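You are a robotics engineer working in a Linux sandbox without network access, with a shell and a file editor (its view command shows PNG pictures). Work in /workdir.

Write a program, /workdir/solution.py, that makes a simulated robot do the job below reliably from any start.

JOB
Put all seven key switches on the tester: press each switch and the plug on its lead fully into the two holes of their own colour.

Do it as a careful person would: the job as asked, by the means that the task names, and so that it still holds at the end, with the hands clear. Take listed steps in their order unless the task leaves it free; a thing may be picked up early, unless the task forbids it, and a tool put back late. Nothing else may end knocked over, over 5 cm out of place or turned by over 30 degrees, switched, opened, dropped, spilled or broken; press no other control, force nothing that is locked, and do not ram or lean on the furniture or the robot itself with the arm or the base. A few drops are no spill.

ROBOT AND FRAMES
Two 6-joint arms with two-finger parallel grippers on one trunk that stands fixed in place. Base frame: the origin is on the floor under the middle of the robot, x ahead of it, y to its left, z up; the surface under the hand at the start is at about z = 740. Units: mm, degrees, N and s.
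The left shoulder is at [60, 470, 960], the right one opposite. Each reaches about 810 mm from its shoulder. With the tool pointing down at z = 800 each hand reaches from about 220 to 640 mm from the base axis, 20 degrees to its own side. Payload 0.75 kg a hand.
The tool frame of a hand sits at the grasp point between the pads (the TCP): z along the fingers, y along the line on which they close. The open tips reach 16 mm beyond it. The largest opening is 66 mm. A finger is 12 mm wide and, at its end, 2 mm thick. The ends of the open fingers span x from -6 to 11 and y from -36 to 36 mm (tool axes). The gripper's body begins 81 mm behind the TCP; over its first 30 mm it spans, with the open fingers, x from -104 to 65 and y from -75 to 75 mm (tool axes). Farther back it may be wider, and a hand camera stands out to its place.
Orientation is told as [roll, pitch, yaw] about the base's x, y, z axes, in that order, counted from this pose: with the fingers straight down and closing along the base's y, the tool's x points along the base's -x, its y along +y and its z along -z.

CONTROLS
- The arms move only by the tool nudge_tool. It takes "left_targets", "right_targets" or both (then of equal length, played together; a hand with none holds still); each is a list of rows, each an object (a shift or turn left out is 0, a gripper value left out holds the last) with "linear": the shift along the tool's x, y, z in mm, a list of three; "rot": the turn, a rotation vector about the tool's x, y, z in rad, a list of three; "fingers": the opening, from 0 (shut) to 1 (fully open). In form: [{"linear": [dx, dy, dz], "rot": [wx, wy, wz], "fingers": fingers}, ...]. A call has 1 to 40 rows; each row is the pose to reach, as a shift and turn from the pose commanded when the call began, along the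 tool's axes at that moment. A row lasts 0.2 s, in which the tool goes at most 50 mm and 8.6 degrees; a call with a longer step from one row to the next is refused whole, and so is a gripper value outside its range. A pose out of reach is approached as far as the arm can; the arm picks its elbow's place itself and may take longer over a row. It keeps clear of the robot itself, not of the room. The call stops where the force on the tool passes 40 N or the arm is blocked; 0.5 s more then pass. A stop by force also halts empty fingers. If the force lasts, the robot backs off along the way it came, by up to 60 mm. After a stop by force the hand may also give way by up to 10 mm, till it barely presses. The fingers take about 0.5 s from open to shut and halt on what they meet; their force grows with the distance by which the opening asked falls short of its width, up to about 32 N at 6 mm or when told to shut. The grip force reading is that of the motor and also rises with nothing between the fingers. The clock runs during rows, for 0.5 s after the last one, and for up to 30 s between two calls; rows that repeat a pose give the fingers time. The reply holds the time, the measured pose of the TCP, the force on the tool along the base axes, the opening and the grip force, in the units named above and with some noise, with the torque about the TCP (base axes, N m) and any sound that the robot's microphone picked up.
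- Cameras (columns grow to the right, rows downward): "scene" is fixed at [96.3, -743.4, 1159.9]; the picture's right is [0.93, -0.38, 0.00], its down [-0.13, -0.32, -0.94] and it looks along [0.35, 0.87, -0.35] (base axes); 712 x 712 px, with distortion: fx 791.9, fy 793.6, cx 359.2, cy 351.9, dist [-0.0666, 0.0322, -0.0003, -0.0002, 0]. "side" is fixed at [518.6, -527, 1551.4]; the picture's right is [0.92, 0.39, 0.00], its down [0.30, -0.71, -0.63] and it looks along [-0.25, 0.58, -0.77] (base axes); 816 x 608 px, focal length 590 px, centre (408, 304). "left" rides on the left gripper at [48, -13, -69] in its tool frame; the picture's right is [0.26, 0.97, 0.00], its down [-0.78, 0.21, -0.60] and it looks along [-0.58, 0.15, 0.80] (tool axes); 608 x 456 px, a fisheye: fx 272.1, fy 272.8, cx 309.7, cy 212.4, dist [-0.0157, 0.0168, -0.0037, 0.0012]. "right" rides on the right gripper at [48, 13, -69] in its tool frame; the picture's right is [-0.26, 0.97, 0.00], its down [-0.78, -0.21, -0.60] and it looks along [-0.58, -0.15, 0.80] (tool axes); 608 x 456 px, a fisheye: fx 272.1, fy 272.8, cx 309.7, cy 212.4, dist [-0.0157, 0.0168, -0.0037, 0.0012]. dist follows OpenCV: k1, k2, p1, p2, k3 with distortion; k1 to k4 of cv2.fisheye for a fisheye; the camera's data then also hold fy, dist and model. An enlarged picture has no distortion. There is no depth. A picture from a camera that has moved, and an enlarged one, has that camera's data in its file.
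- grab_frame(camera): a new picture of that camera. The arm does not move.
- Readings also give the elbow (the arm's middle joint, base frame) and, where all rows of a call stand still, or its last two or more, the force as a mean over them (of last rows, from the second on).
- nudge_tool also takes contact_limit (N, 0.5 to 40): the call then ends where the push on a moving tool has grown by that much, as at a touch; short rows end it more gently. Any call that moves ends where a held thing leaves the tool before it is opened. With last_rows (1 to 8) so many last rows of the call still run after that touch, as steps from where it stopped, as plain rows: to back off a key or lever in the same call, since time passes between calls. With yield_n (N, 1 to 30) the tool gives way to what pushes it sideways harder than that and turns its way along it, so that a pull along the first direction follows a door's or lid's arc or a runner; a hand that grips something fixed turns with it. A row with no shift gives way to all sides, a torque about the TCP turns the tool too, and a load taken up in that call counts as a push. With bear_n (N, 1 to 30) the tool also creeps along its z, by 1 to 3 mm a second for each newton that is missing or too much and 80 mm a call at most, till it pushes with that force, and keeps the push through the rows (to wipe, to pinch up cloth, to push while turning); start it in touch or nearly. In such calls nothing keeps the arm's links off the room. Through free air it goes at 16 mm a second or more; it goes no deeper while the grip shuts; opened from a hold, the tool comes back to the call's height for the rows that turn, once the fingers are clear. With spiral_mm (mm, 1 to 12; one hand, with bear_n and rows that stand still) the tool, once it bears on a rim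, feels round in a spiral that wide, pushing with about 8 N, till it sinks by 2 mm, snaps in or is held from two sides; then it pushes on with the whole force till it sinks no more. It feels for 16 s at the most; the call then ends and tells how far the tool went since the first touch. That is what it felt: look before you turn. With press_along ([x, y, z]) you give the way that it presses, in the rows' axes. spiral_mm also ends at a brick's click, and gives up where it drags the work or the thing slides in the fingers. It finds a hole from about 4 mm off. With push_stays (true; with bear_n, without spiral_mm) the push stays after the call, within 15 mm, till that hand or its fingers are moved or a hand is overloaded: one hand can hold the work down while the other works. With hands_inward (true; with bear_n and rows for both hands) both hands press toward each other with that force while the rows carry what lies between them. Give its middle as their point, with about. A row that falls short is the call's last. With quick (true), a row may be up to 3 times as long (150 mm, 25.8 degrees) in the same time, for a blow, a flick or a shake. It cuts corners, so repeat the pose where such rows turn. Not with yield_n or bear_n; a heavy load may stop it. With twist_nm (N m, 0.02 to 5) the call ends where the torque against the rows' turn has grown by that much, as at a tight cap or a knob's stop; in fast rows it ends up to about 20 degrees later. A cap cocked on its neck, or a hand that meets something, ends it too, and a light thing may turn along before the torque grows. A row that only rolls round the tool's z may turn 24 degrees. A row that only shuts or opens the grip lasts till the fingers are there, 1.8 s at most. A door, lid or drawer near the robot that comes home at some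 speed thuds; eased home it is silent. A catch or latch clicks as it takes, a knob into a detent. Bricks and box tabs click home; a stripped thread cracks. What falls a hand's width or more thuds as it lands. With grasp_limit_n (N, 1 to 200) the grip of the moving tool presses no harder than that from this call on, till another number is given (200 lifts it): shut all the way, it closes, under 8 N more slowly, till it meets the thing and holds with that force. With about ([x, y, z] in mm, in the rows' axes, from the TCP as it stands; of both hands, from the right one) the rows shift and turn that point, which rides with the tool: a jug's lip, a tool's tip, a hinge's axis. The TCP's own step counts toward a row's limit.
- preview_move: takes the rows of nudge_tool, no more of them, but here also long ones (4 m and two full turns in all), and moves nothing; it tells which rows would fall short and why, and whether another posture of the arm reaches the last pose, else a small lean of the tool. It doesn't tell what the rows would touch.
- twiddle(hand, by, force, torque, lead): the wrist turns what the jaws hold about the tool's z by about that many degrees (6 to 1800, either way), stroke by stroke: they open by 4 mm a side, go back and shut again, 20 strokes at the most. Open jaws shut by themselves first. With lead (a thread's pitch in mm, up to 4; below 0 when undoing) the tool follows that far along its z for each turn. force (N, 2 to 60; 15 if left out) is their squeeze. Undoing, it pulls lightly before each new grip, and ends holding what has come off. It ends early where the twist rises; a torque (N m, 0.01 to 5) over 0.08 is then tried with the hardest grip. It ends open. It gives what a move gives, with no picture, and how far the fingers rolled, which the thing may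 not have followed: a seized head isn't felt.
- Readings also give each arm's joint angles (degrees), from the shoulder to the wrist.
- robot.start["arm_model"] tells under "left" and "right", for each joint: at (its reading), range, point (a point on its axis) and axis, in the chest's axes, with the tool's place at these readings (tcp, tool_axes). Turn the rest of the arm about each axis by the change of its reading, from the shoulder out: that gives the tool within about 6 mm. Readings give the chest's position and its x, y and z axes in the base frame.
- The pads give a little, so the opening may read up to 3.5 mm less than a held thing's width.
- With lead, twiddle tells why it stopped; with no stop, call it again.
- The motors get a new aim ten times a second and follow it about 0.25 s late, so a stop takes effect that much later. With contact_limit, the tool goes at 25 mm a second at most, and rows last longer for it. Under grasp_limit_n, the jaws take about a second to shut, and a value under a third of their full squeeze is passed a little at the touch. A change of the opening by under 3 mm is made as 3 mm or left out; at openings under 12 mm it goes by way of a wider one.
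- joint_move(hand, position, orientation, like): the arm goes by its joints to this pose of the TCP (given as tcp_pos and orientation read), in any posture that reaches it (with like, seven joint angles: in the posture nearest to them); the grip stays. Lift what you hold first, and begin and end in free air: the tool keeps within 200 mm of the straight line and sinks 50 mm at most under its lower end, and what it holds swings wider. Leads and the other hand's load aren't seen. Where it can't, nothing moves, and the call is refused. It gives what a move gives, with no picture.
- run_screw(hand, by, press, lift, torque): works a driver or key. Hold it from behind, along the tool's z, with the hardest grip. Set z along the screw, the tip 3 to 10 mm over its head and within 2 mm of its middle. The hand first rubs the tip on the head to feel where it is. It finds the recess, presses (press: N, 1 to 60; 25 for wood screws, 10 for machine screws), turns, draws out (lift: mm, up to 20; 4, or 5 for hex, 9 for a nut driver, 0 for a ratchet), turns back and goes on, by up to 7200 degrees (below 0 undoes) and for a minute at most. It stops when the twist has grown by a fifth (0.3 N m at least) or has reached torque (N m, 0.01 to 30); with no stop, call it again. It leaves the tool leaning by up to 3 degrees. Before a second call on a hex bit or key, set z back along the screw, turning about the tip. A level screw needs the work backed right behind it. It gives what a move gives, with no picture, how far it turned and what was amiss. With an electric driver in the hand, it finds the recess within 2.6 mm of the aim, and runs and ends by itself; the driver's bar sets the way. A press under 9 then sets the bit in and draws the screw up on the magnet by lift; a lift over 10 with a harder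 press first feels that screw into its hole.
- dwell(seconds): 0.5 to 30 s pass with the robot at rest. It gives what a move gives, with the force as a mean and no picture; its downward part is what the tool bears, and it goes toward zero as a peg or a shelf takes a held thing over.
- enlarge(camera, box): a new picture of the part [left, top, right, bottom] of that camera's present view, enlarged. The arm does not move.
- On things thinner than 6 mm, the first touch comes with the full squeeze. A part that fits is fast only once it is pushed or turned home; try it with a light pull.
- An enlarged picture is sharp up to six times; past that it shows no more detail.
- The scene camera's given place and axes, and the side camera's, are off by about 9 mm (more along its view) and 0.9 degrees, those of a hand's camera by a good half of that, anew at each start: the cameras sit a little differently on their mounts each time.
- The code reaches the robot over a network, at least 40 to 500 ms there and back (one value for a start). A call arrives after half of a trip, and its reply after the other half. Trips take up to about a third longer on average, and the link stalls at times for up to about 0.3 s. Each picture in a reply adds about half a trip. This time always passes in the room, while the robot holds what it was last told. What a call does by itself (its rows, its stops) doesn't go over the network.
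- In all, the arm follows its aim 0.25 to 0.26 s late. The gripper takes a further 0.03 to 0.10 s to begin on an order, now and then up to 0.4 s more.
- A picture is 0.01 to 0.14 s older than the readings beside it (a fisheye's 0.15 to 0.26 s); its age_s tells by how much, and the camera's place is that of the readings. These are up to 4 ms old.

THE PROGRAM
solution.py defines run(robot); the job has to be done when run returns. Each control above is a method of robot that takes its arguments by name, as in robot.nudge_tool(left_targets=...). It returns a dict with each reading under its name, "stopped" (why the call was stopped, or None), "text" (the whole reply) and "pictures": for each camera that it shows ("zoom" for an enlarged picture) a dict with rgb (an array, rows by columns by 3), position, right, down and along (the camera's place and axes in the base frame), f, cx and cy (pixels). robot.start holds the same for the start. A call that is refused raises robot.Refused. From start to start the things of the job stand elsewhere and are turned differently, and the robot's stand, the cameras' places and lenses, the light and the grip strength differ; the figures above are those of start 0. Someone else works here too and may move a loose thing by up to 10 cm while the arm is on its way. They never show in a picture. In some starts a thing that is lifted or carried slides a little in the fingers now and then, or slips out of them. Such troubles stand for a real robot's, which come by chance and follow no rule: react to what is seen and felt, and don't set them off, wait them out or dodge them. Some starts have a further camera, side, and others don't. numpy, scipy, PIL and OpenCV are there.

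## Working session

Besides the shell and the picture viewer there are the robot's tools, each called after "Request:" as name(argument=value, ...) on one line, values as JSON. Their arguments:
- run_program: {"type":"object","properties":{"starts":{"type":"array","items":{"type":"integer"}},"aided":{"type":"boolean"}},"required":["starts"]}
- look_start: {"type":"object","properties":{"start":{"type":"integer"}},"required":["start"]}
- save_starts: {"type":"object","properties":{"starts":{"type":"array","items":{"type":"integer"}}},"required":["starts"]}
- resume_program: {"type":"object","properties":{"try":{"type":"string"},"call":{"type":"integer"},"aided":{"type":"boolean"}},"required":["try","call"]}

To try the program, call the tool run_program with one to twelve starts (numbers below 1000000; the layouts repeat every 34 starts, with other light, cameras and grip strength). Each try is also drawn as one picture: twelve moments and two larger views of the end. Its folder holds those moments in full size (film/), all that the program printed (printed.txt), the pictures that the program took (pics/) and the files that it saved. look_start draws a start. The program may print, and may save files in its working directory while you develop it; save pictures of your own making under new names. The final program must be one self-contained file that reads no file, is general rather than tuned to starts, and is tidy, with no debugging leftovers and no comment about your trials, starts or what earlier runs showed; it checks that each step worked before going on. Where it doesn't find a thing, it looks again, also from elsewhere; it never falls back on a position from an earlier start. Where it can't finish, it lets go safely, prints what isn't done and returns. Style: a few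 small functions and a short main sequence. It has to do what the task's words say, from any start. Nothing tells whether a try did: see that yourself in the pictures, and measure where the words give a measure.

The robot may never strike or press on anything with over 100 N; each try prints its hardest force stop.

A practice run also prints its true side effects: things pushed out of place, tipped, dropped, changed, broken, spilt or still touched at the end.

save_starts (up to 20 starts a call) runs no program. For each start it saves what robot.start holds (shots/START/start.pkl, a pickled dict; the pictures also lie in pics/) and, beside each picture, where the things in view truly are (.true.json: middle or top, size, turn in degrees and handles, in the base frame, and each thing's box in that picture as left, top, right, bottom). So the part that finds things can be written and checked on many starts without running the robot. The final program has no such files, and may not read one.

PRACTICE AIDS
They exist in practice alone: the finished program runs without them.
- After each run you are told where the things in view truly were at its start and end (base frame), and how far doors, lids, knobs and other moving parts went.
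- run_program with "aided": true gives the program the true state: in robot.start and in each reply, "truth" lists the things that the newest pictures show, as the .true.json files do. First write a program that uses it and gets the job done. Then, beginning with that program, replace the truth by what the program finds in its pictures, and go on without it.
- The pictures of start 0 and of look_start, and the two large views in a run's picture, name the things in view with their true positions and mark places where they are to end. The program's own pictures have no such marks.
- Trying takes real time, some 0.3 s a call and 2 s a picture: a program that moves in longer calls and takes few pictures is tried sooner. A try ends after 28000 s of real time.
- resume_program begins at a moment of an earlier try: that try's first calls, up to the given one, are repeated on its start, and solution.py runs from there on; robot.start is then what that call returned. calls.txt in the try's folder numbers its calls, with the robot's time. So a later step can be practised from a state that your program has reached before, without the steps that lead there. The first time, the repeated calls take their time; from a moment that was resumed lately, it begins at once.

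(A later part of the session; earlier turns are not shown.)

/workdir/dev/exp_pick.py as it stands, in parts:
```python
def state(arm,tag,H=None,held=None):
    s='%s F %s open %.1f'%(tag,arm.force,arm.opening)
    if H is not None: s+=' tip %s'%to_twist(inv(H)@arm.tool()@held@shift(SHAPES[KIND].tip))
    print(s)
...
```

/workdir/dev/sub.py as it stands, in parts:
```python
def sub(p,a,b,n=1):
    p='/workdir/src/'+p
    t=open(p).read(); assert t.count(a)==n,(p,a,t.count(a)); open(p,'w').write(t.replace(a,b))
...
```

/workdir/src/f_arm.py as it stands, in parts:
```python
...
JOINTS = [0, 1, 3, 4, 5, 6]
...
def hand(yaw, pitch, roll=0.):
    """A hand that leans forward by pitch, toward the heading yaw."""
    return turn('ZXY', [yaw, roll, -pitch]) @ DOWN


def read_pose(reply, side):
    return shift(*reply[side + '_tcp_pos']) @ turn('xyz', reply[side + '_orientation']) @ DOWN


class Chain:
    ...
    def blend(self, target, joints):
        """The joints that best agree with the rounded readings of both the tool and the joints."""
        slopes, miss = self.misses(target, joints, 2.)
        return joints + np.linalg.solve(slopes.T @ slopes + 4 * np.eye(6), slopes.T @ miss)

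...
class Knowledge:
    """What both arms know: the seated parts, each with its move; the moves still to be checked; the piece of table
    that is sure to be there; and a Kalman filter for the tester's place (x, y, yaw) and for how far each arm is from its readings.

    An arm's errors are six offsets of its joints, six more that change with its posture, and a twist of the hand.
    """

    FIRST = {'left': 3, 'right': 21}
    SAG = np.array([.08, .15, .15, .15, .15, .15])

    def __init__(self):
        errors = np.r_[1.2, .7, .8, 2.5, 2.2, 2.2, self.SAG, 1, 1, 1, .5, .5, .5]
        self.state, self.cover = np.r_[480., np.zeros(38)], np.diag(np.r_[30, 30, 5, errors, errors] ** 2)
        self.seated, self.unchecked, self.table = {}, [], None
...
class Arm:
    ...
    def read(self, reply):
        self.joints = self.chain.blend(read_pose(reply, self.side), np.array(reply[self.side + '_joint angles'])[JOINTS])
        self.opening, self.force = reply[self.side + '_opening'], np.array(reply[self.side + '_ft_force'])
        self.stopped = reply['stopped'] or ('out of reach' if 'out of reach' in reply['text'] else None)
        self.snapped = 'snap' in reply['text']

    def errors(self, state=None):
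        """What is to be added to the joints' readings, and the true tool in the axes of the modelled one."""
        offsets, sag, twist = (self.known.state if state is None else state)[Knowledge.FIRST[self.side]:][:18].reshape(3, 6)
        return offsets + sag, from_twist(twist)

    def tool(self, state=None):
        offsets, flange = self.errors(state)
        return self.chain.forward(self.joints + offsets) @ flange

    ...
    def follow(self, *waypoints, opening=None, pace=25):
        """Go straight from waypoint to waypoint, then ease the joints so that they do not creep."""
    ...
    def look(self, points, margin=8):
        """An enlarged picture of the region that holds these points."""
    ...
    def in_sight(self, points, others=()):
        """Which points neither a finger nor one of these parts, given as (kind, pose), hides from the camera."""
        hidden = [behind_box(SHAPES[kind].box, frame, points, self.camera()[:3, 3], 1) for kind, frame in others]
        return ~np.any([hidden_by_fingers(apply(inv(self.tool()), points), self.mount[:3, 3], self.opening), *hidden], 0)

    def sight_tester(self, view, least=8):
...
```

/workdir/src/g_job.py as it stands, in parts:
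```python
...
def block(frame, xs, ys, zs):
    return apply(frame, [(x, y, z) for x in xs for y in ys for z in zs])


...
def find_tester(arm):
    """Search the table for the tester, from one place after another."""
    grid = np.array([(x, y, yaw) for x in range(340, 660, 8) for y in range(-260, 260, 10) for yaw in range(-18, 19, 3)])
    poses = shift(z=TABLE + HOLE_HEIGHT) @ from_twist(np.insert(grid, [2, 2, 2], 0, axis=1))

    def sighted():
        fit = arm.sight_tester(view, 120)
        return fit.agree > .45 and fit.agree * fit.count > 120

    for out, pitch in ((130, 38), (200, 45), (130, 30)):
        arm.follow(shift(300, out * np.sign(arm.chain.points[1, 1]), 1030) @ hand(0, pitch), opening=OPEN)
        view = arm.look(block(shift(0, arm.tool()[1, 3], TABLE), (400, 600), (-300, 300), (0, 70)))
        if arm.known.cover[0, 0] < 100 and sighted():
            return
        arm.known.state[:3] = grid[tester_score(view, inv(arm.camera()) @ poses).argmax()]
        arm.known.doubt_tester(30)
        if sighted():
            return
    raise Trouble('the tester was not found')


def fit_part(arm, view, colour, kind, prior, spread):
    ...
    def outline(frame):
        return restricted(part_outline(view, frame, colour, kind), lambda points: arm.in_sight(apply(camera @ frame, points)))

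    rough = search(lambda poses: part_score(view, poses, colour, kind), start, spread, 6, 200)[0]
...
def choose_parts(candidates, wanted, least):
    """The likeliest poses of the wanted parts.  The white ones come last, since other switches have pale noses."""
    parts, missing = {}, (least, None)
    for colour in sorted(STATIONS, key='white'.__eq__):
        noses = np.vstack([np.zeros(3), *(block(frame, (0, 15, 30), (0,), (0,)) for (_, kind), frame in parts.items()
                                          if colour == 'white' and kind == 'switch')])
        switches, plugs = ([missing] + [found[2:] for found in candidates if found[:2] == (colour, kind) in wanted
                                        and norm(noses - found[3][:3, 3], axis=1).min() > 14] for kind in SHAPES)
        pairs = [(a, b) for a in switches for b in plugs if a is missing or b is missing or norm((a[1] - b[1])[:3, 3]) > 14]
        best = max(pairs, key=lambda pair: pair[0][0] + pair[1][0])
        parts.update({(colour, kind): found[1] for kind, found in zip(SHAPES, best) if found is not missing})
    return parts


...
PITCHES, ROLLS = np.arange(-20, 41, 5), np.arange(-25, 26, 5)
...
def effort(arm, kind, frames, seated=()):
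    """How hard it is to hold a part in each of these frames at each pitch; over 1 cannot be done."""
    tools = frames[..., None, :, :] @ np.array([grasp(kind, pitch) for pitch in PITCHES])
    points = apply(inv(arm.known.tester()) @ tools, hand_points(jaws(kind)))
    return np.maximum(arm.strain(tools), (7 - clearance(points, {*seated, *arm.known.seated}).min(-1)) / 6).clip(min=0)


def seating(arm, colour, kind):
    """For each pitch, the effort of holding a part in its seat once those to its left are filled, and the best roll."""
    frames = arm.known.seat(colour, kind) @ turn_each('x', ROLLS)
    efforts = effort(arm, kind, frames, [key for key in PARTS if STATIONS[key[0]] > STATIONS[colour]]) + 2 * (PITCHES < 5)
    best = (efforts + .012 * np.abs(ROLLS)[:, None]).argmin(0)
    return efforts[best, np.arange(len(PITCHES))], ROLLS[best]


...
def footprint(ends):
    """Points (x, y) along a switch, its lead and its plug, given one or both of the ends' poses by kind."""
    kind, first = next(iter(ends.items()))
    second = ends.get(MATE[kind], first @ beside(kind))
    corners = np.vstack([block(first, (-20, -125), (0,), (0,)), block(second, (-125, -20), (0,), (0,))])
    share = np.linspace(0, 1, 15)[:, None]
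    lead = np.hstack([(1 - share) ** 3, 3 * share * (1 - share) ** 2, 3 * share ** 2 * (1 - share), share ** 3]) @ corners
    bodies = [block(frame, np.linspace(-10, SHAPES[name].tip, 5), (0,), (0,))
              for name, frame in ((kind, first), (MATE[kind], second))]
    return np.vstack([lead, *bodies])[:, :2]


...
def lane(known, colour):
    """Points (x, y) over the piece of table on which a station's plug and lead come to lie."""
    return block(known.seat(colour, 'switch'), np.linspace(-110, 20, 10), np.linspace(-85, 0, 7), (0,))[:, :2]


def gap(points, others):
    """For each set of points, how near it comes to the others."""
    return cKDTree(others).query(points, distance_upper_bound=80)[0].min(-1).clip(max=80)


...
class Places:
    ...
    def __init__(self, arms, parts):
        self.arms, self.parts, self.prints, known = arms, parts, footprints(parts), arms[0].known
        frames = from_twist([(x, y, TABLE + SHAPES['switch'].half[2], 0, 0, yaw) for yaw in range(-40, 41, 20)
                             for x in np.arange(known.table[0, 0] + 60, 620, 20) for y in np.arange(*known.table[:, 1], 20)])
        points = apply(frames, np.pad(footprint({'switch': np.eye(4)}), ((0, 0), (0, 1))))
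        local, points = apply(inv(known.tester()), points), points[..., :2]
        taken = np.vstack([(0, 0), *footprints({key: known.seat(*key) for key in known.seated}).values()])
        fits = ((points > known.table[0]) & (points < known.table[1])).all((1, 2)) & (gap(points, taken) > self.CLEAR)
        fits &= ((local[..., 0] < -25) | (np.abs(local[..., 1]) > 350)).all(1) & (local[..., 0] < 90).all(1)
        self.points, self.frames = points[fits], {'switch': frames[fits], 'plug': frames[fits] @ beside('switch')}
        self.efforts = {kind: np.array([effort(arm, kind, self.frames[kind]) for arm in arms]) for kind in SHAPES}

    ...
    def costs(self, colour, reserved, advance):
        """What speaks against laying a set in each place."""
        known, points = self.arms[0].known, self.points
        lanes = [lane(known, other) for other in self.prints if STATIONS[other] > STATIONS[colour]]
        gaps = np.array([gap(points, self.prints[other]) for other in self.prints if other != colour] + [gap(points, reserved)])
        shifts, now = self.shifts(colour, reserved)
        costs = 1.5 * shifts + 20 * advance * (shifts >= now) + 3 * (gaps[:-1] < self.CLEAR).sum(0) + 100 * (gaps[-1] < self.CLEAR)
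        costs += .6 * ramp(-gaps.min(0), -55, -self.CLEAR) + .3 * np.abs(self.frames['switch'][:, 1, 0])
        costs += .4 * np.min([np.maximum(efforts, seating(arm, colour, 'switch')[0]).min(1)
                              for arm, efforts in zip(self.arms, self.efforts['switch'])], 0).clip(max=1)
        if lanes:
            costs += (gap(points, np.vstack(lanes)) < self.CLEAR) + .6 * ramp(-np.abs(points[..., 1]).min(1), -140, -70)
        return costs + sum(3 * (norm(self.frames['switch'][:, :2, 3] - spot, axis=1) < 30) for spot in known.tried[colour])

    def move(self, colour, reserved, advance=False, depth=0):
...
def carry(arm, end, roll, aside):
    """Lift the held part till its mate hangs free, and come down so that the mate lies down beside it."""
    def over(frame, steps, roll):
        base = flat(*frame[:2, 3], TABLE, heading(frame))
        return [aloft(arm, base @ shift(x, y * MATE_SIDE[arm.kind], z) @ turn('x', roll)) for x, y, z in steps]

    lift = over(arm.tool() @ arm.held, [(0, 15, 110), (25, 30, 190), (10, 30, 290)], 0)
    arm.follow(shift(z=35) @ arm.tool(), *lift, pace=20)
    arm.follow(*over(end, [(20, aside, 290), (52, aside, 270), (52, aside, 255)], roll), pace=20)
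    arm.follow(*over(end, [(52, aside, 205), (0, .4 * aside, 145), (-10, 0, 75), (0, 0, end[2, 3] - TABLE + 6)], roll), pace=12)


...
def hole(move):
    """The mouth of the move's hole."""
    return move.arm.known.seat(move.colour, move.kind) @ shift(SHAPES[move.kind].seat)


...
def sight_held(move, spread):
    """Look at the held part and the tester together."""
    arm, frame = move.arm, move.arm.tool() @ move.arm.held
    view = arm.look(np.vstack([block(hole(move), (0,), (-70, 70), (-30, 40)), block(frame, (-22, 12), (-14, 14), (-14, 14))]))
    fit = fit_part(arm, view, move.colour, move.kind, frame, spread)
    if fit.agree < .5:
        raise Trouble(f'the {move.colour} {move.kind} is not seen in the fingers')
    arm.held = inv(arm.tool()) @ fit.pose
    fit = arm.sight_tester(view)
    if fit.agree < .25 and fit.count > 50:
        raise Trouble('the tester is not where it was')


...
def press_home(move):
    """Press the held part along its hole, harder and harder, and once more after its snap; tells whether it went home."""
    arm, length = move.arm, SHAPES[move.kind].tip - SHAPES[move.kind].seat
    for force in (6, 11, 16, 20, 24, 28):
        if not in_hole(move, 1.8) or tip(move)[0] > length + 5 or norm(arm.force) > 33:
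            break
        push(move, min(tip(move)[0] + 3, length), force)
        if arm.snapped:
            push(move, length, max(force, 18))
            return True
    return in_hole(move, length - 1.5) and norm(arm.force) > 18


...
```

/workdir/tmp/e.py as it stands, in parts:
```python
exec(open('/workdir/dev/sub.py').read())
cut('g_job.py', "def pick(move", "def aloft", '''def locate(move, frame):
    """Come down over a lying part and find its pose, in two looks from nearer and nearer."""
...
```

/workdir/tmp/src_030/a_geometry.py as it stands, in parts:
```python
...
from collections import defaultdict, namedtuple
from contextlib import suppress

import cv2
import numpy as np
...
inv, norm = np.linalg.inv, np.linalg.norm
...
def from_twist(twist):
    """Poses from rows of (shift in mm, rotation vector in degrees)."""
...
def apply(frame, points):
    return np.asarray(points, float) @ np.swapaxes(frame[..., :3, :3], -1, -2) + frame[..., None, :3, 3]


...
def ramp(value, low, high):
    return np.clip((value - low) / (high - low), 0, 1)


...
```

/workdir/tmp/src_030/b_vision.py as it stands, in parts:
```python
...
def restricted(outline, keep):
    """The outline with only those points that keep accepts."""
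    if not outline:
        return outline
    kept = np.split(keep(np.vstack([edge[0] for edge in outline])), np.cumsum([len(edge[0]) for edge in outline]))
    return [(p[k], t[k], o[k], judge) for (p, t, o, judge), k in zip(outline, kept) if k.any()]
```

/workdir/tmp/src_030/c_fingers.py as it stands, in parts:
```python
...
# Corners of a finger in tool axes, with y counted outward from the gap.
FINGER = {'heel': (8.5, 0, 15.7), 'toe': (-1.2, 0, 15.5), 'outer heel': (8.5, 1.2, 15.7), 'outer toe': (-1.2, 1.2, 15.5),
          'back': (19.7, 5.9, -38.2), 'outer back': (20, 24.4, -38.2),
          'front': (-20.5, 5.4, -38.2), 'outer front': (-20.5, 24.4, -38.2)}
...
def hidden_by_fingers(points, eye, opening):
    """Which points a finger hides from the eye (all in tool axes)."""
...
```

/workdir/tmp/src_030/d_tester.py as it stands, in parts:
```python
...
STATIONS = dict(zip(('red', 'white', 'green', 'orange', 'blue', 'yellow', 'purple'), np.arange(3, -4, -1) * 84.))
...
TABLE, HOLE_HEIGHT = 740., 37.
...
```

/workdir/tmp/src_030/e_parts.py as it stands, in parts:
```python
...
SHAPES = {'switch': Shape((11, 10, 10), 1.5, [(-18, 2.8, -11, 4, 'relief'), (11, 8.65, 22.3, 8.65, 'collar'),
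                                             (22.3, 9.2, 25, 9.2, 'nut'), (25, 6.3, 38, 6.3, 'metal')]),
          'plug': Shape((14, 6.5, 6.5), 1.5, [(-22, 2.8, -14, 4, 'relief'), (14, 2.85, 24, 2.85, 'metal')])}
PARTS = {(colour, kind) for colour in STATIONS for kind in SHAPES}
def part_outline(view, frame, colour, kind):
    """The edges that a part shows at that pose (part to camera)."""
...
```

```bash
cd /workdir && cp -r src tmp/src_032 && python3 - <<'E'
exec(open('dev/sub.py').read())
sub('c_fingers.py', """FINGER = {'heel': (8.5, 0, 15.7), 'toe': (-1.2, 0, 15.5), 'outer heel': (8.5, 1.2, 15.7), 'outer toe': (-1.2, 1.2, 15.5),
""", """FINGER = {'heel': (8.5, 0, 15.7), 'outer heel': (8.5, 1.2, 15.7),
          'toe': (-1.2, 0, 15.5), 'outer toe': (-1.2, 1.2, 15.5),
""")
sub('f_arm.py', """    \"\"\"What both arms know: the seated parts, each with its move; the moves still to be checked; the piece of table
    that is sure to be there; and a Kalman filter for the tester's place (x, y, yaw) and for how far each arm is from its readings.

    An arm's errors are six offsets of its joints, six more that change with its posture, and a twist of the hand.
""", """    \"\"\"What both arms know: the seated parts, each with its move; the moves still to be checked; the piece of table
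    that is sure to be there; and a Kalman filter for the tester's place (x, y, yaw) and the errors of the readings.

    An arm's errors are six offsets of its joints, six more that change with its posture, and a twist of the hand.
""")
sub('f_arm.py', """        self.joints = self.chain.blend(read_pose(reply, self.side), np.array(reply[self.side + '_joint angles'])[JOINTS])
""", """        rounded = np.array(reply[self.side + '_joint angles'])[JOINTS]
        self.joints = self.chain.blend(read_pose(reply, self.side), rounded)
""")
sub('f_arm.py', """        offsets, sag, twist = (self.known.state if state is None else state)[Knowledge.FIRST[self.side]:][:18].reshape(3, 6)
""", """        state, first = self.known.state if state is None else state, Knowledge.FIRST[self.side]
        offsets, sag, twist = state[first:first + 18].reshape(3, 6)
""")
sub('f_arm.py', """        return ~np.any([hidden_by_fingers(apply(inv(self.tool()), points), self.mount[:3, 3], self.opening), *hidden], 0)
""", """        hidden.append(hidden_by_fingers(apply(inv(self.tool()), points), self.mount[:3, 3], self.opening))
        return ~np.any(hidden, 0)
""")
sub('g_job.py', """    grid = np.array([(x, y, yaw) for x in range(340, 660, 8) for y in range(-260, 260, 10) for yaw in range(-18, 19, 3)])
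""", """    grid = np.array(list(product(range(340, 660, 8), range(-260, 260, 10), range(-18, 19, 3))))
""")
sub('g_job.py', """    return apply(frame, [(x, y, z) for x in xs for y in ys for z in zs])
""", """    return apply(frame, list(product(xs, ys, zs)))
""")
sub('a_geometry.py', """from contextlib import suppress
""", """from contextlib import suppress
from itertools import product
""")
sub('g_job.py', """        return restricted(part_outline(view, frame, colour, kind), lambda points: arm.in_sight(apply(camera @ frame, points)))
""", """        edges = part_outline(view, frame, colour, kind)
        return restricted(edges, lambda points: arm.in_sight(apply(camera @ frame, points)))
""")
sub('g_job.py', """        pairs = [(a, b) for a in switches for b in plugs if a is missing or b is missing or norm((a[1] - b[1])[:3, 3]) > 14]
""", """        pairs = [(a, b) for a, b in product(switches, plugs)
                 if a is missing or b is missing or norm((a[1] - b[1])[:3, 3]) > 14]
""")
sub('g_job.py', """    efforts = effort(arm, kind, frames, [key for key in PARTS if STATIONS[key[0]] > STATIONS[colour]]) + 2 * (PITCHES < 5)
""", """    filled = [key for key in PARTS if STATIONS[key[0]] > STATIONS[colour]]
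    efforts = effort(arm, kind, frames, filled) + 2 * (PITCHES < 5)
""")
sub('g_job.py', """    share = np.linspace(0, 1, 15)[:, None]
    lead = np.hstack([(1 - share) ** 3, 3 * share * (1 - share) ** 2, 3 * share ** 2 * (1 - share), share ** 3]) @ corners
""", """    share, powers = np.linspace(0, 1, 15)[:, None], np.arange(4)
    lead = (share ** powers * (1 - share) ** (3 - powers) * (1, 3, 3, 1)) @ corners
""")
sub('g_job.py', """        frames = from_twist([(x, y, TABLE + SHAPES['switch'].half[2], 0, 0, yaw) for yaw in range(-40, 41, 20)
                             for x in np.arange(known.table[0, 0] + 60, 620, 20) for y in np.arange(*known.table[:, 1], 20)])
""", """        grid = product(range(-40, 41, 20), np.arange(known.table[0, 0] + 60, 620, 20), np.arange(*known.table[:, 1], 20))
        frames = from_twist([(x, y, TABLE + SHAPES['switch'].half[2], 0, 0, yaw) for yaw, x, y in grid])
""".replace("grid = product(range(-40, 41, 20), np.arange(known.table[0, 0] + 60, 620, 20), np.arange(*known.table[:, 1], 20))",
 "xs, ys = np.arange(known.table[0, 0] + 60, 620, 20), np.arange(*known.table[:, 1], 20)").replace("for yaw, x, y in grid])", "\n                             for yaw, x, y in product(range(-40, 41, 20), xs, ys)])").replace("yaw) \n", "yaw)\n"))
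sub('g_job.py', """        known, points = self.arms[0].known, self.points
        lanes = [lane(known, other) for other in self.prints if STATIONS[other] > STATIONS[colour]]
        gaps = np.array([gap(points, self.prints[other]) for other in self.prints if other != colour] + [gap(points, reserved)])
        shifts, now = self.shifts(colour, reserved)
        costs = 1.5 * shifts + 20 * advance * (shifts >= now) + 3 * (gaps[:-1] < self.CLEAR).sum(0) + 100 * (gaps[-1] < self.CLEAR)
""", """        known, points, spots = self.arms[0].known, self.points, self.frames['switch'][:, :2, 3]
        lanes = [lane(known, other) for other in self.prints if STATIONS[other] > STATIONS[colour]]
        others = [self.prints[other] for other in self.prints if other != colour]
        gaps = np.array([gap(points, taken) for taken in (*others, reserved)])
        shifts, now = self.shifts(colour, reserved)
        costs = 1.5 * shifts + 20 * advance * (shifts >= now)
        costs += 3 * (gaps[:-1] < self.CLEAR).sum(0) + 100 * (gaps[-1] < self.CLEAR)
""")
sub('g_job.py', """        if lanes:
            costs += (gap(points, np.vstack(lanes)) < self.CLEAR) + .6 * ramp(-np.abs(points[..., 1]).min(1), -140, -70)
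        return costs + sum(3 * (norm(self.frames['switch'][:, :2, 3] - spot, axis=1) < 30) for spot in known.tried[colour])
""", """        if lanes:
            costs += (gap(points, np.vstack(lanes)) < self.CLEAR) + .6 * ramp(-np.abs(points[..., 1]).min(1), -140, -70)
        return costs + sum(3 * (norm(spots - spot, axis=1) < 30) for spot in known.tried[colour])
""")
sub('g_job.py', """    arm.follow(*over(end, [(52, aside, 205), (0, .4 * aside, 145), (-10, 0, 75), (0, 0, end[2, 3] - TABLE + 6)], roll), pace=12)
""", """    descent = [(52, aside, 205), (0, .4 * aside, 145), (-10, 0, 75), (0, 0, end[2, 3] - TABLE + 6)]
    arm.follow(*over(end, descent, roll), pace=12)
""")
sub('g_job.py', """    view = arm.look(np.vstack([block(hole(move), (0,), (-70, 70), (-30, 40)), block(frame, (-22, 12), (-14, 14), (-14, 14))]))
""", """    panels, body = block(hole(move), (0,), (-70, 70), (-30, 40)), block(frame, (-22, 12), (-14, 14), (-14, 14))
    view = arm.look(np.vstack([panels, body]))
""")
sub('g_job.py', '''    """Press the held part along its hole, harder and harder, and once more after its snap; tells whether it went home."""
''', '''    """Press the held part along its hole, ever harder, and once more after its snap; tells whether it went home."""
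''')
E
awk 'length>120' src/*.py; diff -r tmp/src_032 src | grep -c '^[<>]'; sed -n '/^class Places/,/def shifts/p' src/g_job.py; python3 dev/build.py; python3 dev/t_plan.py 0 "[0,5,11]"; mv src src_new; cp -r tmp/src_032 src; python3 dev/build.py;  python3 dev/t_plan.py 0 "[0,5,11]"; rm -r src; mv src_new src; python3 dev/build.py dev/hooks.py dev/log.py; rm -rf runs/0[0-2]*/pics runs/03[01]*/pics; du -sh runs
```

```text
55
class Places:
    """The poses in which a switch can be laid on the table with its lead and plug, and what each is good for."""

    CLEAR, EASY, NEVER = 26, .88, 9

    def __init__(self, arms, parts):
        self.arms, self.parts, self.prints, known = arms, parts, footprints(parts), arms[0].known
        xs, ys = np.arange(known.table[0, 0] + 60, 620, 20), np.arange(*known.table[:, 1], 20)
        frames = from_twist([(x, y, TABLE + SHAPES['switch'].half[2], 0, 0, yaw)
                             for yaw, x, y in product(range(-40, 41, 20), xs, ys)])
        points = apply(frames, np.pad(footprint({'switch': np.eye(4)}), ((0, 0), (0, 1))))
        local, points = apply(inv(known.tester()), points), points[..., :2]
        taken = np.vstack([(0, 0), *footprints({key: known.seat(*key) for key in known.seated}).values()])
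        fits = ((points > known.table[0]) & (points < known.table[1])).all((1, 2)) & (gap(points, taken) > self.CLEAR)
        fits &= ((local[..., 0] < -25) | (np.abs(local[..., 1]) > 350)).all(1) & (local[..., 0] < 90).all(1)
        self.points, self.frames = points[fits], {'switch': frames[fits], 'plug': frames[fits] @ beside('switch')}
        self.efforts = {kind: np.array([effort(arm, kind, self.frames[kind]) for arm in arms]) for kind in SHAPES}

    def shifts(self, colour, reserved):
0 [521.  84.   6.] 14 0.74 ol R pl W yl G pr O B yl Y P 5s
5 [428.  65.  -2.] 14 0.81 wl ol R pl W yr pl gr G pr O B Y P 6s
11 [509. 109.  -6.] 14 0.87 ol R W pl G yl O B Y pl P 5s
0 [521.  84.   6.] 14 0.74 ol R pl W yl G pr O B yl Y P 5s
5 [428.  65.  -2.] 14 0.81 wl ol R pl W yr pl gr G pr O B Y P 7s
11 [509. 109.  -6.] 14 0.87 ol R W pl G yl O B Y pl P 5s
2.0G	runs
```

Request:
run_program(starts=[110,111,112,113,115,116,117,118,120,122,123,125])

```text
start 110: the program ran to its end; ended at 1342 s after 652 calls; force stops 0; side effects: none; picture: runs/033_start110/film.png
truly, at the start (base frame, mm): red switch lead middle [368.0, -58.0, 744.0]; red key switch middle [442.0, -54.0, 750.0], turned -118.0 degrees; red test plug middle [420.0, -101.0, 746.0], turned -118.0 degrees; white switch lead middle [259.0, 325.0, 744.0]; white key switch middle [319.0, 363.0, 750.0], turned -81.0 degrees; white test plug middle [330.0, 312.0, 746.0], turned -80.0 degrees; green switch lead middle [319.0, -209.0, 744.0]; green key switch middle [384.0, -179.0, 750.0], turned -88.0 degrees; green test plug middle [388.0, -231.0, 746.0], turned -88.0 degrees; orange switch lead middle [390.0, 235.0, 744.0]; orange key switch middle [460.0, 247.0, 750.0], turned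 -102.0 degrees; orange test plug middle [451.0, 196.0, 746.0], turned -102.0 degrees; blue switch lead middle [458.0, -383.0, 744.0]; blue key switch middle [528.0, -371.0, 750.0], turned -103.0 degrees; blue test plug middle [518.0, -423.0, 746.0], turned -103.0 degrees; yellow switch lead middle [294.0, -14.0, 744.0]
truly, at the end (base frame, mm): red switch lead middle [436.0, 228.0, 767.0]; red key switch middle [499.0, 260.0, 777.0], turned -89.0 degrees; red test plug middle [501.0, 220.0, 777.0], turned -89.0 degrees; white switch lead middle [435.0, 153.0, 766.0]; white key switch middle [500.0, 176.0, 777.0], turned -89.0 degrees; white test plug middle [503.0, 136.0, 777.0], turned -89.0 degrees; green switch lead middle [437.0, 71.0, 766.0]; green key switch middle [501.0, 92.0, 777.0], turned -89.0 degrees; green test plug middle [504.0, 52.0, 777.0], turned -89.0 degrees; orange switch lead middle [438.0, -16.0, 766.0]; orange key switch middle [503.0, 8.0, 777.0], turned -89.0 degrees; orange test plug middle [505.0, -32.0, 777.0], turned -89.0 degrees; blue switch lead middle [440.0, -96.0, 766.0]; blue key switch middle [504.0, -76.0, 777.0], turned -90.0 degrees; blue test plug middle [506.0, -116.0, 777.0], turned -89.0 degrees; yellow switch lead middle [441.0, -182.0, 765.0]

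start 111: the program ran to its end; ended at 1289 s after 650 calls; force stops 0; side effects: none; picture: runs/033_start111/film.png
truly, at the start (base frame, mm): red switch lead middle [313.0, -118.0, 744.0]; red key switch middle [360.0, -65.0, 750.0], turned -64.0 degrees; red test plug middle [385.0, -111.0, 746.0], turned -64.0 degrees; white switch lead middle [351.0, 387.0, 744.0]; white key switch middle [406.0, 433.0, 750.0], turned -72.0 degrees; white test plug middle [423.0, 384.0, 746.0], turned -72.0 degrees; green switch lead middle [409.0, -103.0, 748.0]; green key switch middle [451.0, -45.0, 750.0], turned -83.0 degrees; green test plug middle [459.0, -97.0, 746.0], turned -83.0 degrees; orange switch lead middle [390.0, 286.0, 744.0]; orange key switch middle [461.0, 278.0, 750.0], turned -119.0 degrees; orange test plug middle [438.0, 231.0, 746.0], turned -119.0 degrees; blue switch lead middle [316.0, -296.0, 744.0]; blue key switch middle [386.0, -284.0, 750.0], turned -102.0 degrees; blue test plug middle [376.0, -335.0, 746.0], turned -102.0 degrees; yellow switch lead middle [314.0, 32.0, 744.0]
truly, at the end (base frame, mm): red switch lead middle [443.0, 227.0, 766.0]; red key switch middle [506.0, 251.0, 777.0], turned -87.0 degrees; red test plug middle [510.0, 211.0, 777.0], turned -86.0 degrees; white switch lead middle [447.0, 142.0, 766.0]; white key switch middle [511.0, 167.0, 777.0], turned -87.0 degrees; white test plug middle [515.0, 127.0, 777.0], turned -86.0 degrees; green switch lead middle [468.0, 36.0, 767.0]; green key switch middle [516.0, 83.0, 777.0], turned -86.0 degrees; green test plug middle [520.0, 43.0, 777.0], turned -86.0 degrees; orange switch lead middle [458.0, -27.0, 765.0]; orange key switch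 middle [521.0, -1.0, 777.0], turned -87.0 degrees; orange test plug middle [525.0, -40.0, 777.0], turned -86.0 degrees; blue switch lead middle [463.0, -109.0, 766.0]; blue key switch middle [526.0, -84.0, 777.0], turned -87.0 degrees; blue test plug middle [530.0, -124.0, 777.0], turned -87.0 degrees; yellow switch lead middle [467.0, -193.0, 766.0]

start 112: the program ran to its end; ended at 1474 s after 712 calls; force stops 0; side effects: none; picture: runs/033_start112/film.png
truly, at the start (base frame, mm): red switch lead middle [315.0, -207.0, 744.0]; red key switch middle [360.0, -151.0, 750.0], turned -61.0 degrees; red test plug middle [387.0, -196.0, 746.0], turned -61.0 degrees; white switch lead middle [262.0, 277.0, 744.0]; white key switch middle [333.0, 288.0, 750.0], turned -104.0 degrees; white test plug middle [323.0, 237.0, 746.0], turned -104.0 degrees; green switch lead middle [359.0, -364.0, 744.0]; green key switch middle [419.0, -325.0, 750.0], turned -80.0 degrees; green test plug middle [430.0, -376.0, 746.0], turned -80.0 degrees; orange switch lead middle [359.0, 163.0, 744.0]; orange key switch middle [419.0, 201.0, 750.0], turned -80.0 degrees; orange test plug middle [430.0, 150.0, 746.0], turned -80.0 degrees; blue switch lead middle [280.0, -459.0, 744.0]; blue key switch middle [342.0, -425.0, 750.0], turned -83.0 degrees; blue test plug middle [350.0, -476.0, 746.0], turned -83.0 degrees; yellow switch lead middle [354.0, -14.0, 753.0]
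truly, at the end (base frame, mm): red switch lead middle [393.0, 131.0, 765.0]; red key switch middle [457.0, 155.0, 777.0], turned -88.0 degrees; red test plug middle [460.0, 115.0, 777.0], turned -87.0 degrees; white switch lead middle [396.0, 45.0, 767.0]; white key switch middle [460.0, 71.0, 777.0], turned -88.0 degrees; white test plug middle [464.0, 31.0, 777.0], turned -87.0 degrees; green switch lead middle [400.0, -35.0, 765.0]; green key switch middle [464.0, -13.0, 777.0], turned -87.0 degrees; green test plug middle [467.0, -53.0, 777.0], turned -87.0 degrees; orange switch lead middle [406.0, -120.0, 762.0]; orange key switch middle [468.0, -97.0, 777.0], turned -88.0 degrees; orange test plug middle [471.0, -137.0, 777.0], turned -87.0 degrees; blue switch lead middle [408.0, -205.0, 766.0]; blue key switch middle [471.0, -181.0, 777.0], turned -88.0 degrees; blue test plug middle [475.0, -221.0, 777.0], turned -87.0 degrees; yellow switch lead middle [411.0, -288.0, 770.0]

start 113: the program ran to its end; ended at 1431 s after 699 calls; force stops 0; side effects: none; picture: runs/033_start113/film.png
truly, at the start (base frame, mm): red switch lead middle [344.0, -34.0, 744.0]; red key switch middle [410.0, -9.0, 750.0], turned -92.0 degrees; red test plug middle [411.0, -61.0, 746.0], turned -91.0 degrees; white switch lead middle [276.0, 392.0, 744.0]; white key switch middle [333.0, 437.0, 750.0], turned -74.0 degrees; white test plug middle [349.0, 387.0, 746.0], turned -74.0 degrees; green switch lead middle [294.0, -128.0, 744.0]; green key switch middle [365.0, -117.0, 750.0], turned -104.0 degrees; green test plug middle [355.0, -168.0, 746.0], turned -103.0 degrees; orange switch lead middle [319.0, 268.0, 744.0]; orange key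 switch middle [371.0, 316.0, 750.0], turned -69.0 degrees; orange test plug middle [391.0, 268.0, 746.0], turned -69.0 degrees; blue switch lead middle [334.0, -244.0, 744.0]; blue key switch middle [404.0, -233.0, 750.0], turned -103.0 degrees; blue test plug middle [394.0, -284.0, 746.0], turned -103.0 degrees; yellow switch lead middle [298.0, 73.0, 744.0]
truly, at the end (base frame, mm): red switch lead middle [466.0, 369.0, 767.0]; red key switch middle [532.0, 381.0, 777.0], turned -96.0 degrees; red test plug middle [530.0, 341.0, 777.0], turned -96.0 degrees; white switch lead middle [457.0, 283.0, 766.0]; white key switch middle [523.0, 298.0, 777.0], turned -96.0 degrees; white test plug middle [521.0, 258.0, 777.0], turned -96.0 degrees; green switch lead middle [448.0, 201.0, 766.0]; green key switch middle [514.0, 214.0, 777.0], turned -96.0 degrees; green test plug middle [512.0, 174.0, 777.0], turned -96.0 degrees; orange switch lead middle [439.0, 117.0, 765.0]; orange key switch middle [505.0, 131.0, 777.0], turned -96.0 degrees; orange test plug middle [503.0, 91.0, 777.0], turned -96.0 degrees; blue switch lead middle [430.0, 35.0, 766.0]; blue key switch middle [496.0, 47.0, 777.0], turned -96.0 degrees; blue test plug middle [494.0, 7.0, 777.0], turned -96.0 degrees; yellow switch lead middle [420.0, -52.0, 767.0]

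start 115: the program ran to its end; ended at 1444 s after 802 calls; force stops 0; side effects: none; picture: runs/033_start115/film.png
truly, at the start (base frame, mm): red switch lead middle [247.0, -168.0, 744.0]; red key switch middle [296.0, -116.0, 750.0], turned -65.0 degrees; red test plug middle [319.0, -163.0, 746.0], turned -65.0 degrees; white switch lead middle [323.0, 370.0, 744.0]; white key switch middle [392.0, 351.0, 750.0], turned -127.0 degrees; white test plug middle [362.0, 308.0, 746.0], turned -127.0 degrees; green switch lead middle [242.0, -301.0, 744.0]; green key switch middle [282.0, -242.0, 750.0], turned -56.0 degrees; green test plug middle [312.0, -284.0, 746.0], turned -56.0 degrees; orange switch lead middle [253.0, 167.0, 745.0]; orange key switch middle [301.0, 221.0, 750.0], turned -65.0 degrees; orange test plug middle [325.0, 174.0, 747.0], turned -64.0 degrees; blue switch lead middle [354.0, -415.0, 744.0]; blue key switch middle [425.0, -415.0, 750.0], turned -112.0 degrees; blue test plug middle [408.0, -464.0, 746.0], turned -112.0 degrees; yellow switch lead middle [323.0, -49.0, 744.0]
truly, at the end (base frame, mm): red switch lead middle [366.0, 210.0, 766.0]; red key switch middle [429.0, 236.0, 777.0], turned -85.0 degrees; red test plug middle [434.0, 196.0, 777.0], turned -85.0 degrees; white switch lead middle [373.0, 125.0, 766.0]; white key switch middle [436.0, 152.0, 777.0], turned -85.0 degrees; white test plug middle [441.0, 112.0, 777.0], turned -85.0 degrees; green switch lead middle [380.0, 43.0, 766.0]; green key switch middle [443.0, 68.0, 777.0], turned -85.0 degrees; green test plug middle [448.0, 29.0, 777.0], turned -85.0 degrees; orange switch lead middle [389.0, -43.0, 764.0]; orange key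 switch middle [450.0, -15.0, 777.0], turned -85.0 degrees; orange test plug middle [455.0, -55.0, 777.0], turned -85.0 degrees; blue switch lead middle [395.0, -125.0, 767.0]; blue key switch middle [457.0, -99.0, 777.0], turned -85.0 degrees; blue test plug middle [463.0, -139.0, 777.0], turned -85.0 degrees; yellow switch lead middle [402.0, -209.0, 766.0]
the purple switch did not lie free

start 116: the program ran to its end; ended at 1230 s after 652 calls; force stops 0; side effects: none; picture: runs/033_start116/film.png
truly, at the start (base frame, mm): red switch lead middle [386.0, -139.0, 751.0]; red key switch middle [449.0, -117.0, 750.0], turned -95.0 degrees; red test plug middle [447.0, -169.0, 746.0], turned -95.0 degrees; white switch lead middle [256.0, 269.0, 744.0]; white key switch middle [311.0, 314.0, 750.0], turned -73.0 degrees; white test plug middle [328.0, 265.0, 746.0], turned -73.0 degrees; green switch lead middle [304.0, -183.0, 744.0]; green key switch middle [361.0, -140.0, 750.0], turned -75.0 degrees; green test plug middle [376.0, -189.0, 746.0], turned -75.0 degrees; orange switch lead middle [366.0, 203.0, 744.0]; orange key switch middle [437.0, 208.0, 750.0], turned -108.0 degrees; orange test plug middle [423.0, 159.0, 746.0], turned -108.0 degrees; blue switch lead middle [390.0, -381.0, 744.0]; blue key switch middle [438.0, -329.0, 750.0], turned -65.0 degrees; blue test plug middle [462.0, -375.0, 746.0], turned -65.0 degrees; yellow switch lead middle [382.0, -38.0, 744.0]
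truly, at the end (base frame, mm): red switch lead middle [428.0, 209.0, 772.0]; red key switch middle [489.0, 231.0, 777.0], turned -89.0 degrees; red test plug middle [492.0, 191.0, 777.0], turned -88.0 degrees; white switch lead middle [427.0, 124.0, 766.0]; white key switch middle [491.0, 147.0, 777.0], turned -89.0 degrees; white test plug middle [494.0, 107.0, 777.0], turned -88.0 degrees; green switch lead middle [428.0, 42.0, 766.0]; green key switch middle [493.0, 63.0, 777.0], turned -88.0 degrees; green test plug middle [495.0, 23.0, 777.0], turned -89.0 degrees; orange switch lead middle [431.0, -44.0, 765.0]; orange key switch middle [494.0, -21.0, 777.0], turned -89.0 degrees; orange test plug middle [497.0, -61.0, 777.0], turned -89.0 degrees; blue switch lead middle [432.0, -125.0, 766.0]; blue key switch middle [496.0, -105.0, 777.0], turned -89.0 degrees; blue test plug middle [499.0, -145.0, 777.0], turned -88.0 degrees; yellow switch lead middle [434.0, -211.0, 766.0]

start 117: the program ran to its end; ended at 1656 s after 848 calls; force stops 0; side effects: none; picture: runs/033_start117/film.png
truly, at the start (base frame, mm): red switch lead middle [269.0, -144.0, 744.0]; red key switch middle [327.0, -103.0, 750.0], turned -77.0 degrees; red test plug middle [341.0, -153.0, 746.0], turned -77.0 degrees; white switch lead middle [292.0, 394.0, 744.0]; white key switch middle [363.0, 400.0, 750.0], turned -107.0 degrees; white test plug middle [349.0, 350.0, 746.0], turned -107.0 degrees; green switch lead middle [262.0, -231.0, 744.0]; green key switch middle [333.0, -218.0, 750.0], turned -102.0 degrees; green test plug middle [324.0, -269.0, 746.0], turned -102.0 degrees; orange switch lead middle [268.0, 207.0, 744.0]; orange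 key switch middle [337.0, 229.0, 750.0], turned -95.0 degrees; orange test plug middle [334.0, 177.0, 746.0], turned -95.0 degrees; blue switch lead middle [341.0, -483.0, 744.0]; blue key switch middle [388.0, -429.0, 750.0], turned -63.0 degrees; blue test plug middle [413.0, -475.0, 746.0], turned -63.0 degrees; yellow switch lead middle [249.0, -43.0, 744.0]
truly, at the end (base frame, mm): red switch lead middle [348.0, 253.0, 766.0]; red key switch middle [413.0, 269.0, 777.0], turned -94.0 degrees; red test plug middle [413.0, 229.0, 777.0], turned -93.0 degrees; white switch lead middle [342.0, 167.0, 765.0]; white key switch middle [408.0, 185.0, 777.0], turned -94.0 degrees; white test plug middle [408.0, 145.0, 777.0], turned -93.0 degrees; green switch lead middle [338.0, 86.0, 765.0]; green key switch middle [403.0, 101.0, 777.0], turned -94.0 degrees; green test plug middle [403.0, 61.0, 777.0], turned -93.0 degrees; orange switch lead middle [333.0, 0.0, 765.0]; orange key switch middle [398.0, 17.0, 777.0], turned -94.0 degrees; orange test plug middle [398.0, -23.0, 777.0], turned -93.0 degrees; blue switch lead middle [328.0, -83.0, 766.0]; blue key switch middle [393.0, -67.0, 777.0], turned -94.0 degrees; blue test plug middle [393.0, -107.0, 777.0], turned -93.0 degrees; yellow switch lead middle [323.0, -168.0, 766.0]

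start 118: the program ran to its end; ended at 1387 s after 682 calls; force stops 0; side effects: none; picture: runs/033_start118/film.png
truly, at the start (base frame, mm): red switch lead middle [289.0, -66.0, 744.0]; red key switch middle [360.0, -65.0, 750.0], turned -111.0 degrees; red test plug middle [343.0, -114.0, 746.0], turned -111.0 degrees; white switch lead middle [365.0, 380.0, 744.0]; white key switch middle [429.0, 413.0, 750.0], turned -85.0 degrees; white test plug middle [435.0, 361.0, 746.0], turned -85.0 degrees; green switch lead middle [310.0, -201.0, 744.0]; green key switch middle [371.0, -164.0, 750.0], turned -81.0 degrees; green test plug middle [381.0, -215.0, 746.0], turned -81.0 degrees; orange switch lead middle [373.0, 223.0, 744.0]; orange key switch middle [413.0, 283.0, 750.0], turned -56.0 degrees; orange test plug middle [443.0, 241.0, 746.0], turned -56.0 degrees; blue switch lead middle [272.0, -296.0, 744.0]; blue key switch middle [341.0, -280.0, 750.0], turned -99.0 degrees; blue test plug middle [335.0, -331.0, 746.0], turned -99.0 degrees; yellow switch lead middle [335.0, 28.0, 744.0]
truly, at the end (base frame, mm): red switch lead middle [465.0, 276.0, 767.0]; red key switch middle [532.0, 289.0, 777.0], turned -96.0 degrees; red test plug middle [529.0, 249.0, 777.0], turned -96.0 degrees; white switch lead middle [456.0, 190.0, 766.0]; white key switch middle [523.0, 205.0, 777.0], turned -96.0 degrees; white test plug middle [520.0, 165.0, 777.0], turned -96.0 degrees; green switch lead middle [447.0, 108.0, 765.0]; green key switch middle [513.0, 122.0, 777.0], turned -96.0 degrees; green test plug middle [511.0, 82.0, 777.0], turned -96.0 degrees; orange switch lead middle [438.0, 24.0, 766.0]; orange key switch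 middle [504.0, 38.0, 777.0], turned -96.0 degrees; orange test plug middle [502.0, -2.0, 777.0], turned -96.0 degrees; blue switch lead middle [429.0, -58.0, 766.0]; blue key switch middle [495.0, -45.0, 777.0], turned -96.0 degrees; blue test plug middle [493.0, -85.0, 777.0], turned -96.0 degrees; yellow switch lead middle [420.0, -142.0, 765.0]

start 120: the program ran to its end; ended at 1409 s after 659 calls; force stops 0; side effects: none; picture: runs/033_start120/film.png
truly, at the start (base frame, mm): red switch lead middle [288.0, -9.0, 744.0]; red key switch middle [359.0, -10.0, 750.0], turned -113.0 degrees; red test plug middle [340.0, -58.0, 746.0], turned -113.0 degrees; white switch lead middle [242.0, 379.0, 744.0]; white key switch middle [296.0, 429.0, 750.0], turned -67.0 degrees; white test plug middle [312.0, 379.0, 746.0], turned -69.0 degrees; green switch lead middle [309.0, -139.0, 744.0]; green key switch middle [376.0, -113.0, 750.0], turned -91.0 degrees; green test plug middle [377.0, -165.0, 746.0], turned -91.0 degrees; orange switch lead middle [273.0, 323.0, 744.0]; orange key switch middle [344.0, 334.0, 750.0], turned -103.0 degrees; orange test plug middle [334.0, 283.0, 746.0], turned -103.0 degrees; blue switch lead middle [218.0, -238.0, 744.0]; blue key switch middle [284.0, -210.0, 750.0], turned -89.0 degrees; blue test plug middle [286.0, -262.0, 746.0], turned -89.0 degrees; yellow switch lead middle [281.0, 95.0, 744.0]
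truly, at the end (base frame, mm): red switch lead middle [362.0, 276.0, 766.0]; red key switch middle [424.0, 303.0, 777.0], turned -84.0 degrees; red test plug middle [430.0, 264.0, 777.0], turned -83.0 degrees; white switch lead middle [372.0, 192.0, 765.0]; white key switch middle [434.0, 220.0, 777.0], turned -84.0 degrees; white test plug middle [440.0, 180.0, 777.0], turned -83.0 degrees; green switch lead middle [381.0, 110.0, 766.0]; green key switch middle [443.0, 137.0, 777.0], turned -84.0 degrees; green test plug middle [449.0, 97.0, 777.0], turned -83.0 degrees; orange switch lead middle [391.0, 25.0, 765.0]; orange key switch middle [453.0, 53.0, 777.0], turned -84.0 degrees; orange test plug middle [459.0, 13.0, 777.0], turned -83.0 degrees; blue switch lead middle [400.0, -56.0, 767.0]; blue key switch middle [462.0, -30.0, 777.0], turned -84.0 degrees; blue test plug middle [468.0, -70.0, 777.0], turned -83.0 degrees; yellow switch lead middle [410.0, -140.0, 765.0]

start 122: the program ran to its end; ended at 1265 s after 699 calls; force stops 0; side effects: none; picture: runs/033_start122/film.png
truly, at the start (base frame, mm): red switch lead middle [285.0, -14.0, 744.0]; red key switch middle [356.0, -13.0, 750.0], turned -111.0 degrees; red test plug middle [339.0, -62.0, 746.0], turned -111.0 degrees; white switch lead middle [354.0, 408.0, 744.0]; white key switch middle [399.0, 464.0, 750.0], turned -61.0 degrees; white test plug middle [426.0, 420.0, 746.0], turned -61.0 degrees; green switch lead middle [351.0, -130.0, 744.0]; green key switch middle [414.0, -97.0, 750.0], turned -84.0 degrees; green test plug middle [421.0, -148.0, 746.0], turned -84.0 degrees; orange switch lead middle [316.0, 318.0, 744.0]; orange key switch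 middle [387.0, 313.0, 750.0], turned -116.0 degrees; orange test plug middle [366.0, 265.0, 746.0], turned -116.0 degrees; blue switch lead middle [351.0, -287.0, 744.0]; blue key switch middle [404.0, -240.0, 750.0], turned -71.0 degrees; blue test plug middle [423.0, -288.0, 746.0], turned -71.0 degrees; yellow switch lead middle [331.0, 62.0, 744.0]
truly, at the end (base frame, mm): red switch lead middle [405.0, 323.0, 767.0]; red key switch middle [467.0, 350.0, 777.0], turned -84.0 degrees; red test plug middle [473.0, 310.0, 777.0], turned -84.0 degrees; white switch lead middle [414.0, 239.0, 765.0]; white key switch middle [476.0, 267.0, 777.0], turned -84.0 degrees; white test plug middle [482.0, 227.0, 777.0], turned -84.0 degrees; green switch lead middle [423.0, 155.0, 766.0]; green key switch middle [485.0, 183.0, 777.0], turned -84.0 degrees; green test plug middle [491.0, 143.0, 777.0], turned -84.0 degrees; orange switch lead middle [432.0, 71.0, 765.0]; orange key switch middle [493.0, 100.0, 777.0], turned -84.0 degrees; orange test plug middle [499.0, 60.0, 777.0], turned -84.0 degrees; blue switch lead middle [440.0, -10.0, 767.0]; blue key switch middle [502.0, 16.0, 777.0], turned -84.0 degrees; blue test plug middle [508.0, -24.0, 777.0], turned -83.0 degrees; yellow switch lead middle [450.0, -94.0, 764.0]

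start 123: the program ran to its end; ended at 1229 s after 652 calls; force stops 0; side effects: none; picture: runs/033_start123/film.png
truly, at the start (base frame, mm): red switch lead middle [272.0, -78.0, 744.0]; red key switch middle [330.0, -37.0, 750.0], turned -77.0 degrees; red test plug middle [343.0, -87.0, 746.0], turned -77.0 degrees; white switch lead middle [429.0, 431.0, 744.0]; white key switch middle [499.0, 415.0, 750.0], turned -125.0 degrees; white test plug middle [471.0, 371.0, 746.0], turned -125.0 degrees; green switch lead middle [340.0, -242.0, 744.0]; green key switch middle [386.0, -187.0, 750.0], turned -62.0 degrees; green test plug middle [412.0, -232.0, 746.0], turned -62.0 degrees; orange switch lead middle [314.0, 246.0, 744.0]; orange key switch middle [385.0, 244.0, 750.0], turned -114.0 degrees; orange test plug middle [366.0, 196.0, 746.0], turned -114.0 degrees; blue switch lead middle [424.0, -376.0, 744.0]; blue key switch middle [491.0, -351.0, 750.0], turned -92.0 degrees; blue test plug middle [491.0, -403.0, 746.0], turned -92.0 degrees; yellow switch lead middle [336.0, -6.0, 744.0]
truly, at the end (base frame, mm): red switch lead middle [420.0, 266.0, 765.0]; red key switch middle [483.0, 289.0, 777.0], turned -86.0 degrees; red test plug middle [487.0, 250.0, 777.0], turned -86.0 degrees; white switch lead middle [425.0, 180.0, 766.0]; white key switch middle [488.0, 206.0, 777.0], turned -86.0 degrees; white test plug middle [493.0, 166.0, 777.0], turned -86.0 degrees; green switch lead middle [431.0, 96.0, 765.0]; green key switch middle [494.0, 122.0, 777.0], turned -86.0 degrees; green test plug middle [498.0, 82.0, 777.0], turned -86.0 degrees; orange switch lead middle [437.0, 12.0, 765.0]; orange key switch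 middle [499.0, 38.0, 777.0], turned -86.0 degrees; orange test plug middle [504.0, -2.0, 777.0], turned -86.0 degrees; blue switch lead middle [442.0, -69.0, 766.0]; blue key switch middle [505.0, -46.0, 777.0], turned -87.0 degrees; blue test plug middle [510.0, -86.0, 777.0], turned -86.0 degrees; yellow switch lead middle [449.0, -143.0, 765.0]

start 125: the program ran to its end; ended at 1284 s after 711 calls; force stops 0; side effects: none; picture: runs/033_start125/film.png
truly, at the start (base frame, mm): red switch lead middle [219.0, -103.0, 744.0]; red key switch middle [277.0, -62.0, 750.0], turned -77.0 degrees; red test plug middle [291.0, -112.0, 746.0], turned -77.0 degrees; white switch lead middle [345.0, 391.0, 744.0]; white key switch middle [413.0, 416.0, 750.0], turned -92.0 degrees; white test plug middle [412.0, 364.0, 746.0], turned -92.0 degrees; green switch lead middle [315.0, -151.0, 744.0]; green key switch middle [384.0, -132.0, 750.0], turned -97.0 degrees; green test plug middle [380.0, -184.0, 746.0], turned -97.0 degrees; orange switch lead middle [292.0, 205.0, 744.0]; orange key switch middle [340.0, 257.0, 750.0], turned -65.0 degrees; orange test plug middle [364.0, 211.0, 746.0], turned -65.0 degrees; blue switch lead middle [346.0, -342.0, 744.0]; blue key switch middle [417.0, -351.0, 750.0], turned -120.0 degrees; blue test plug middle [393.0, -397.0, 746.0], turned -120.0 degrees; yellow switch lead middle [310.0, 107.0, 748.0]
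truly, at the end (base frame, mm): red switch lead middle [356.0, 278.0, 764.0]; red key switch middle [421.0, 297.0, 777.0], turned -91.0 degrees; red test plug middle [422.0, 257.0, 777.0], turned -90.0 degrees; white switch lead middle [355.0, 192.0, 765.0]; white key switch middle [420.0, 213.0, 777.0], turned -91.0 degrees; white test plug middle [421.0, 173.0, 777.0], turned -90.0 degrees; green switch lead middle [354.0, 110.0, 766.0]; green key switch middle [419.0, 129.0, 777.0], turned -91.0 degrees; green test plug middle [420.0, 89.0, 777.0], turned -90.0 degrees; orange switch lead middle [354.0, 24.0, 765.0]; orange key switch middle [418.0, 45.0, 777.0], turned -91.0 degrees; orange test plug middle [420.0, 5.0, 777.0], turned -90.0 degrees; blue switch lead middle [353.0, -59.0, 766.0]; blue key switch middle [417.0, -39.0, 777.0], turned -91.0 degrees; blue test plug middle [419.0, -79.0, 777.0], turned -90.0 degrees; yellow switch lead middle [352.0, -149.0, 768.0]
```

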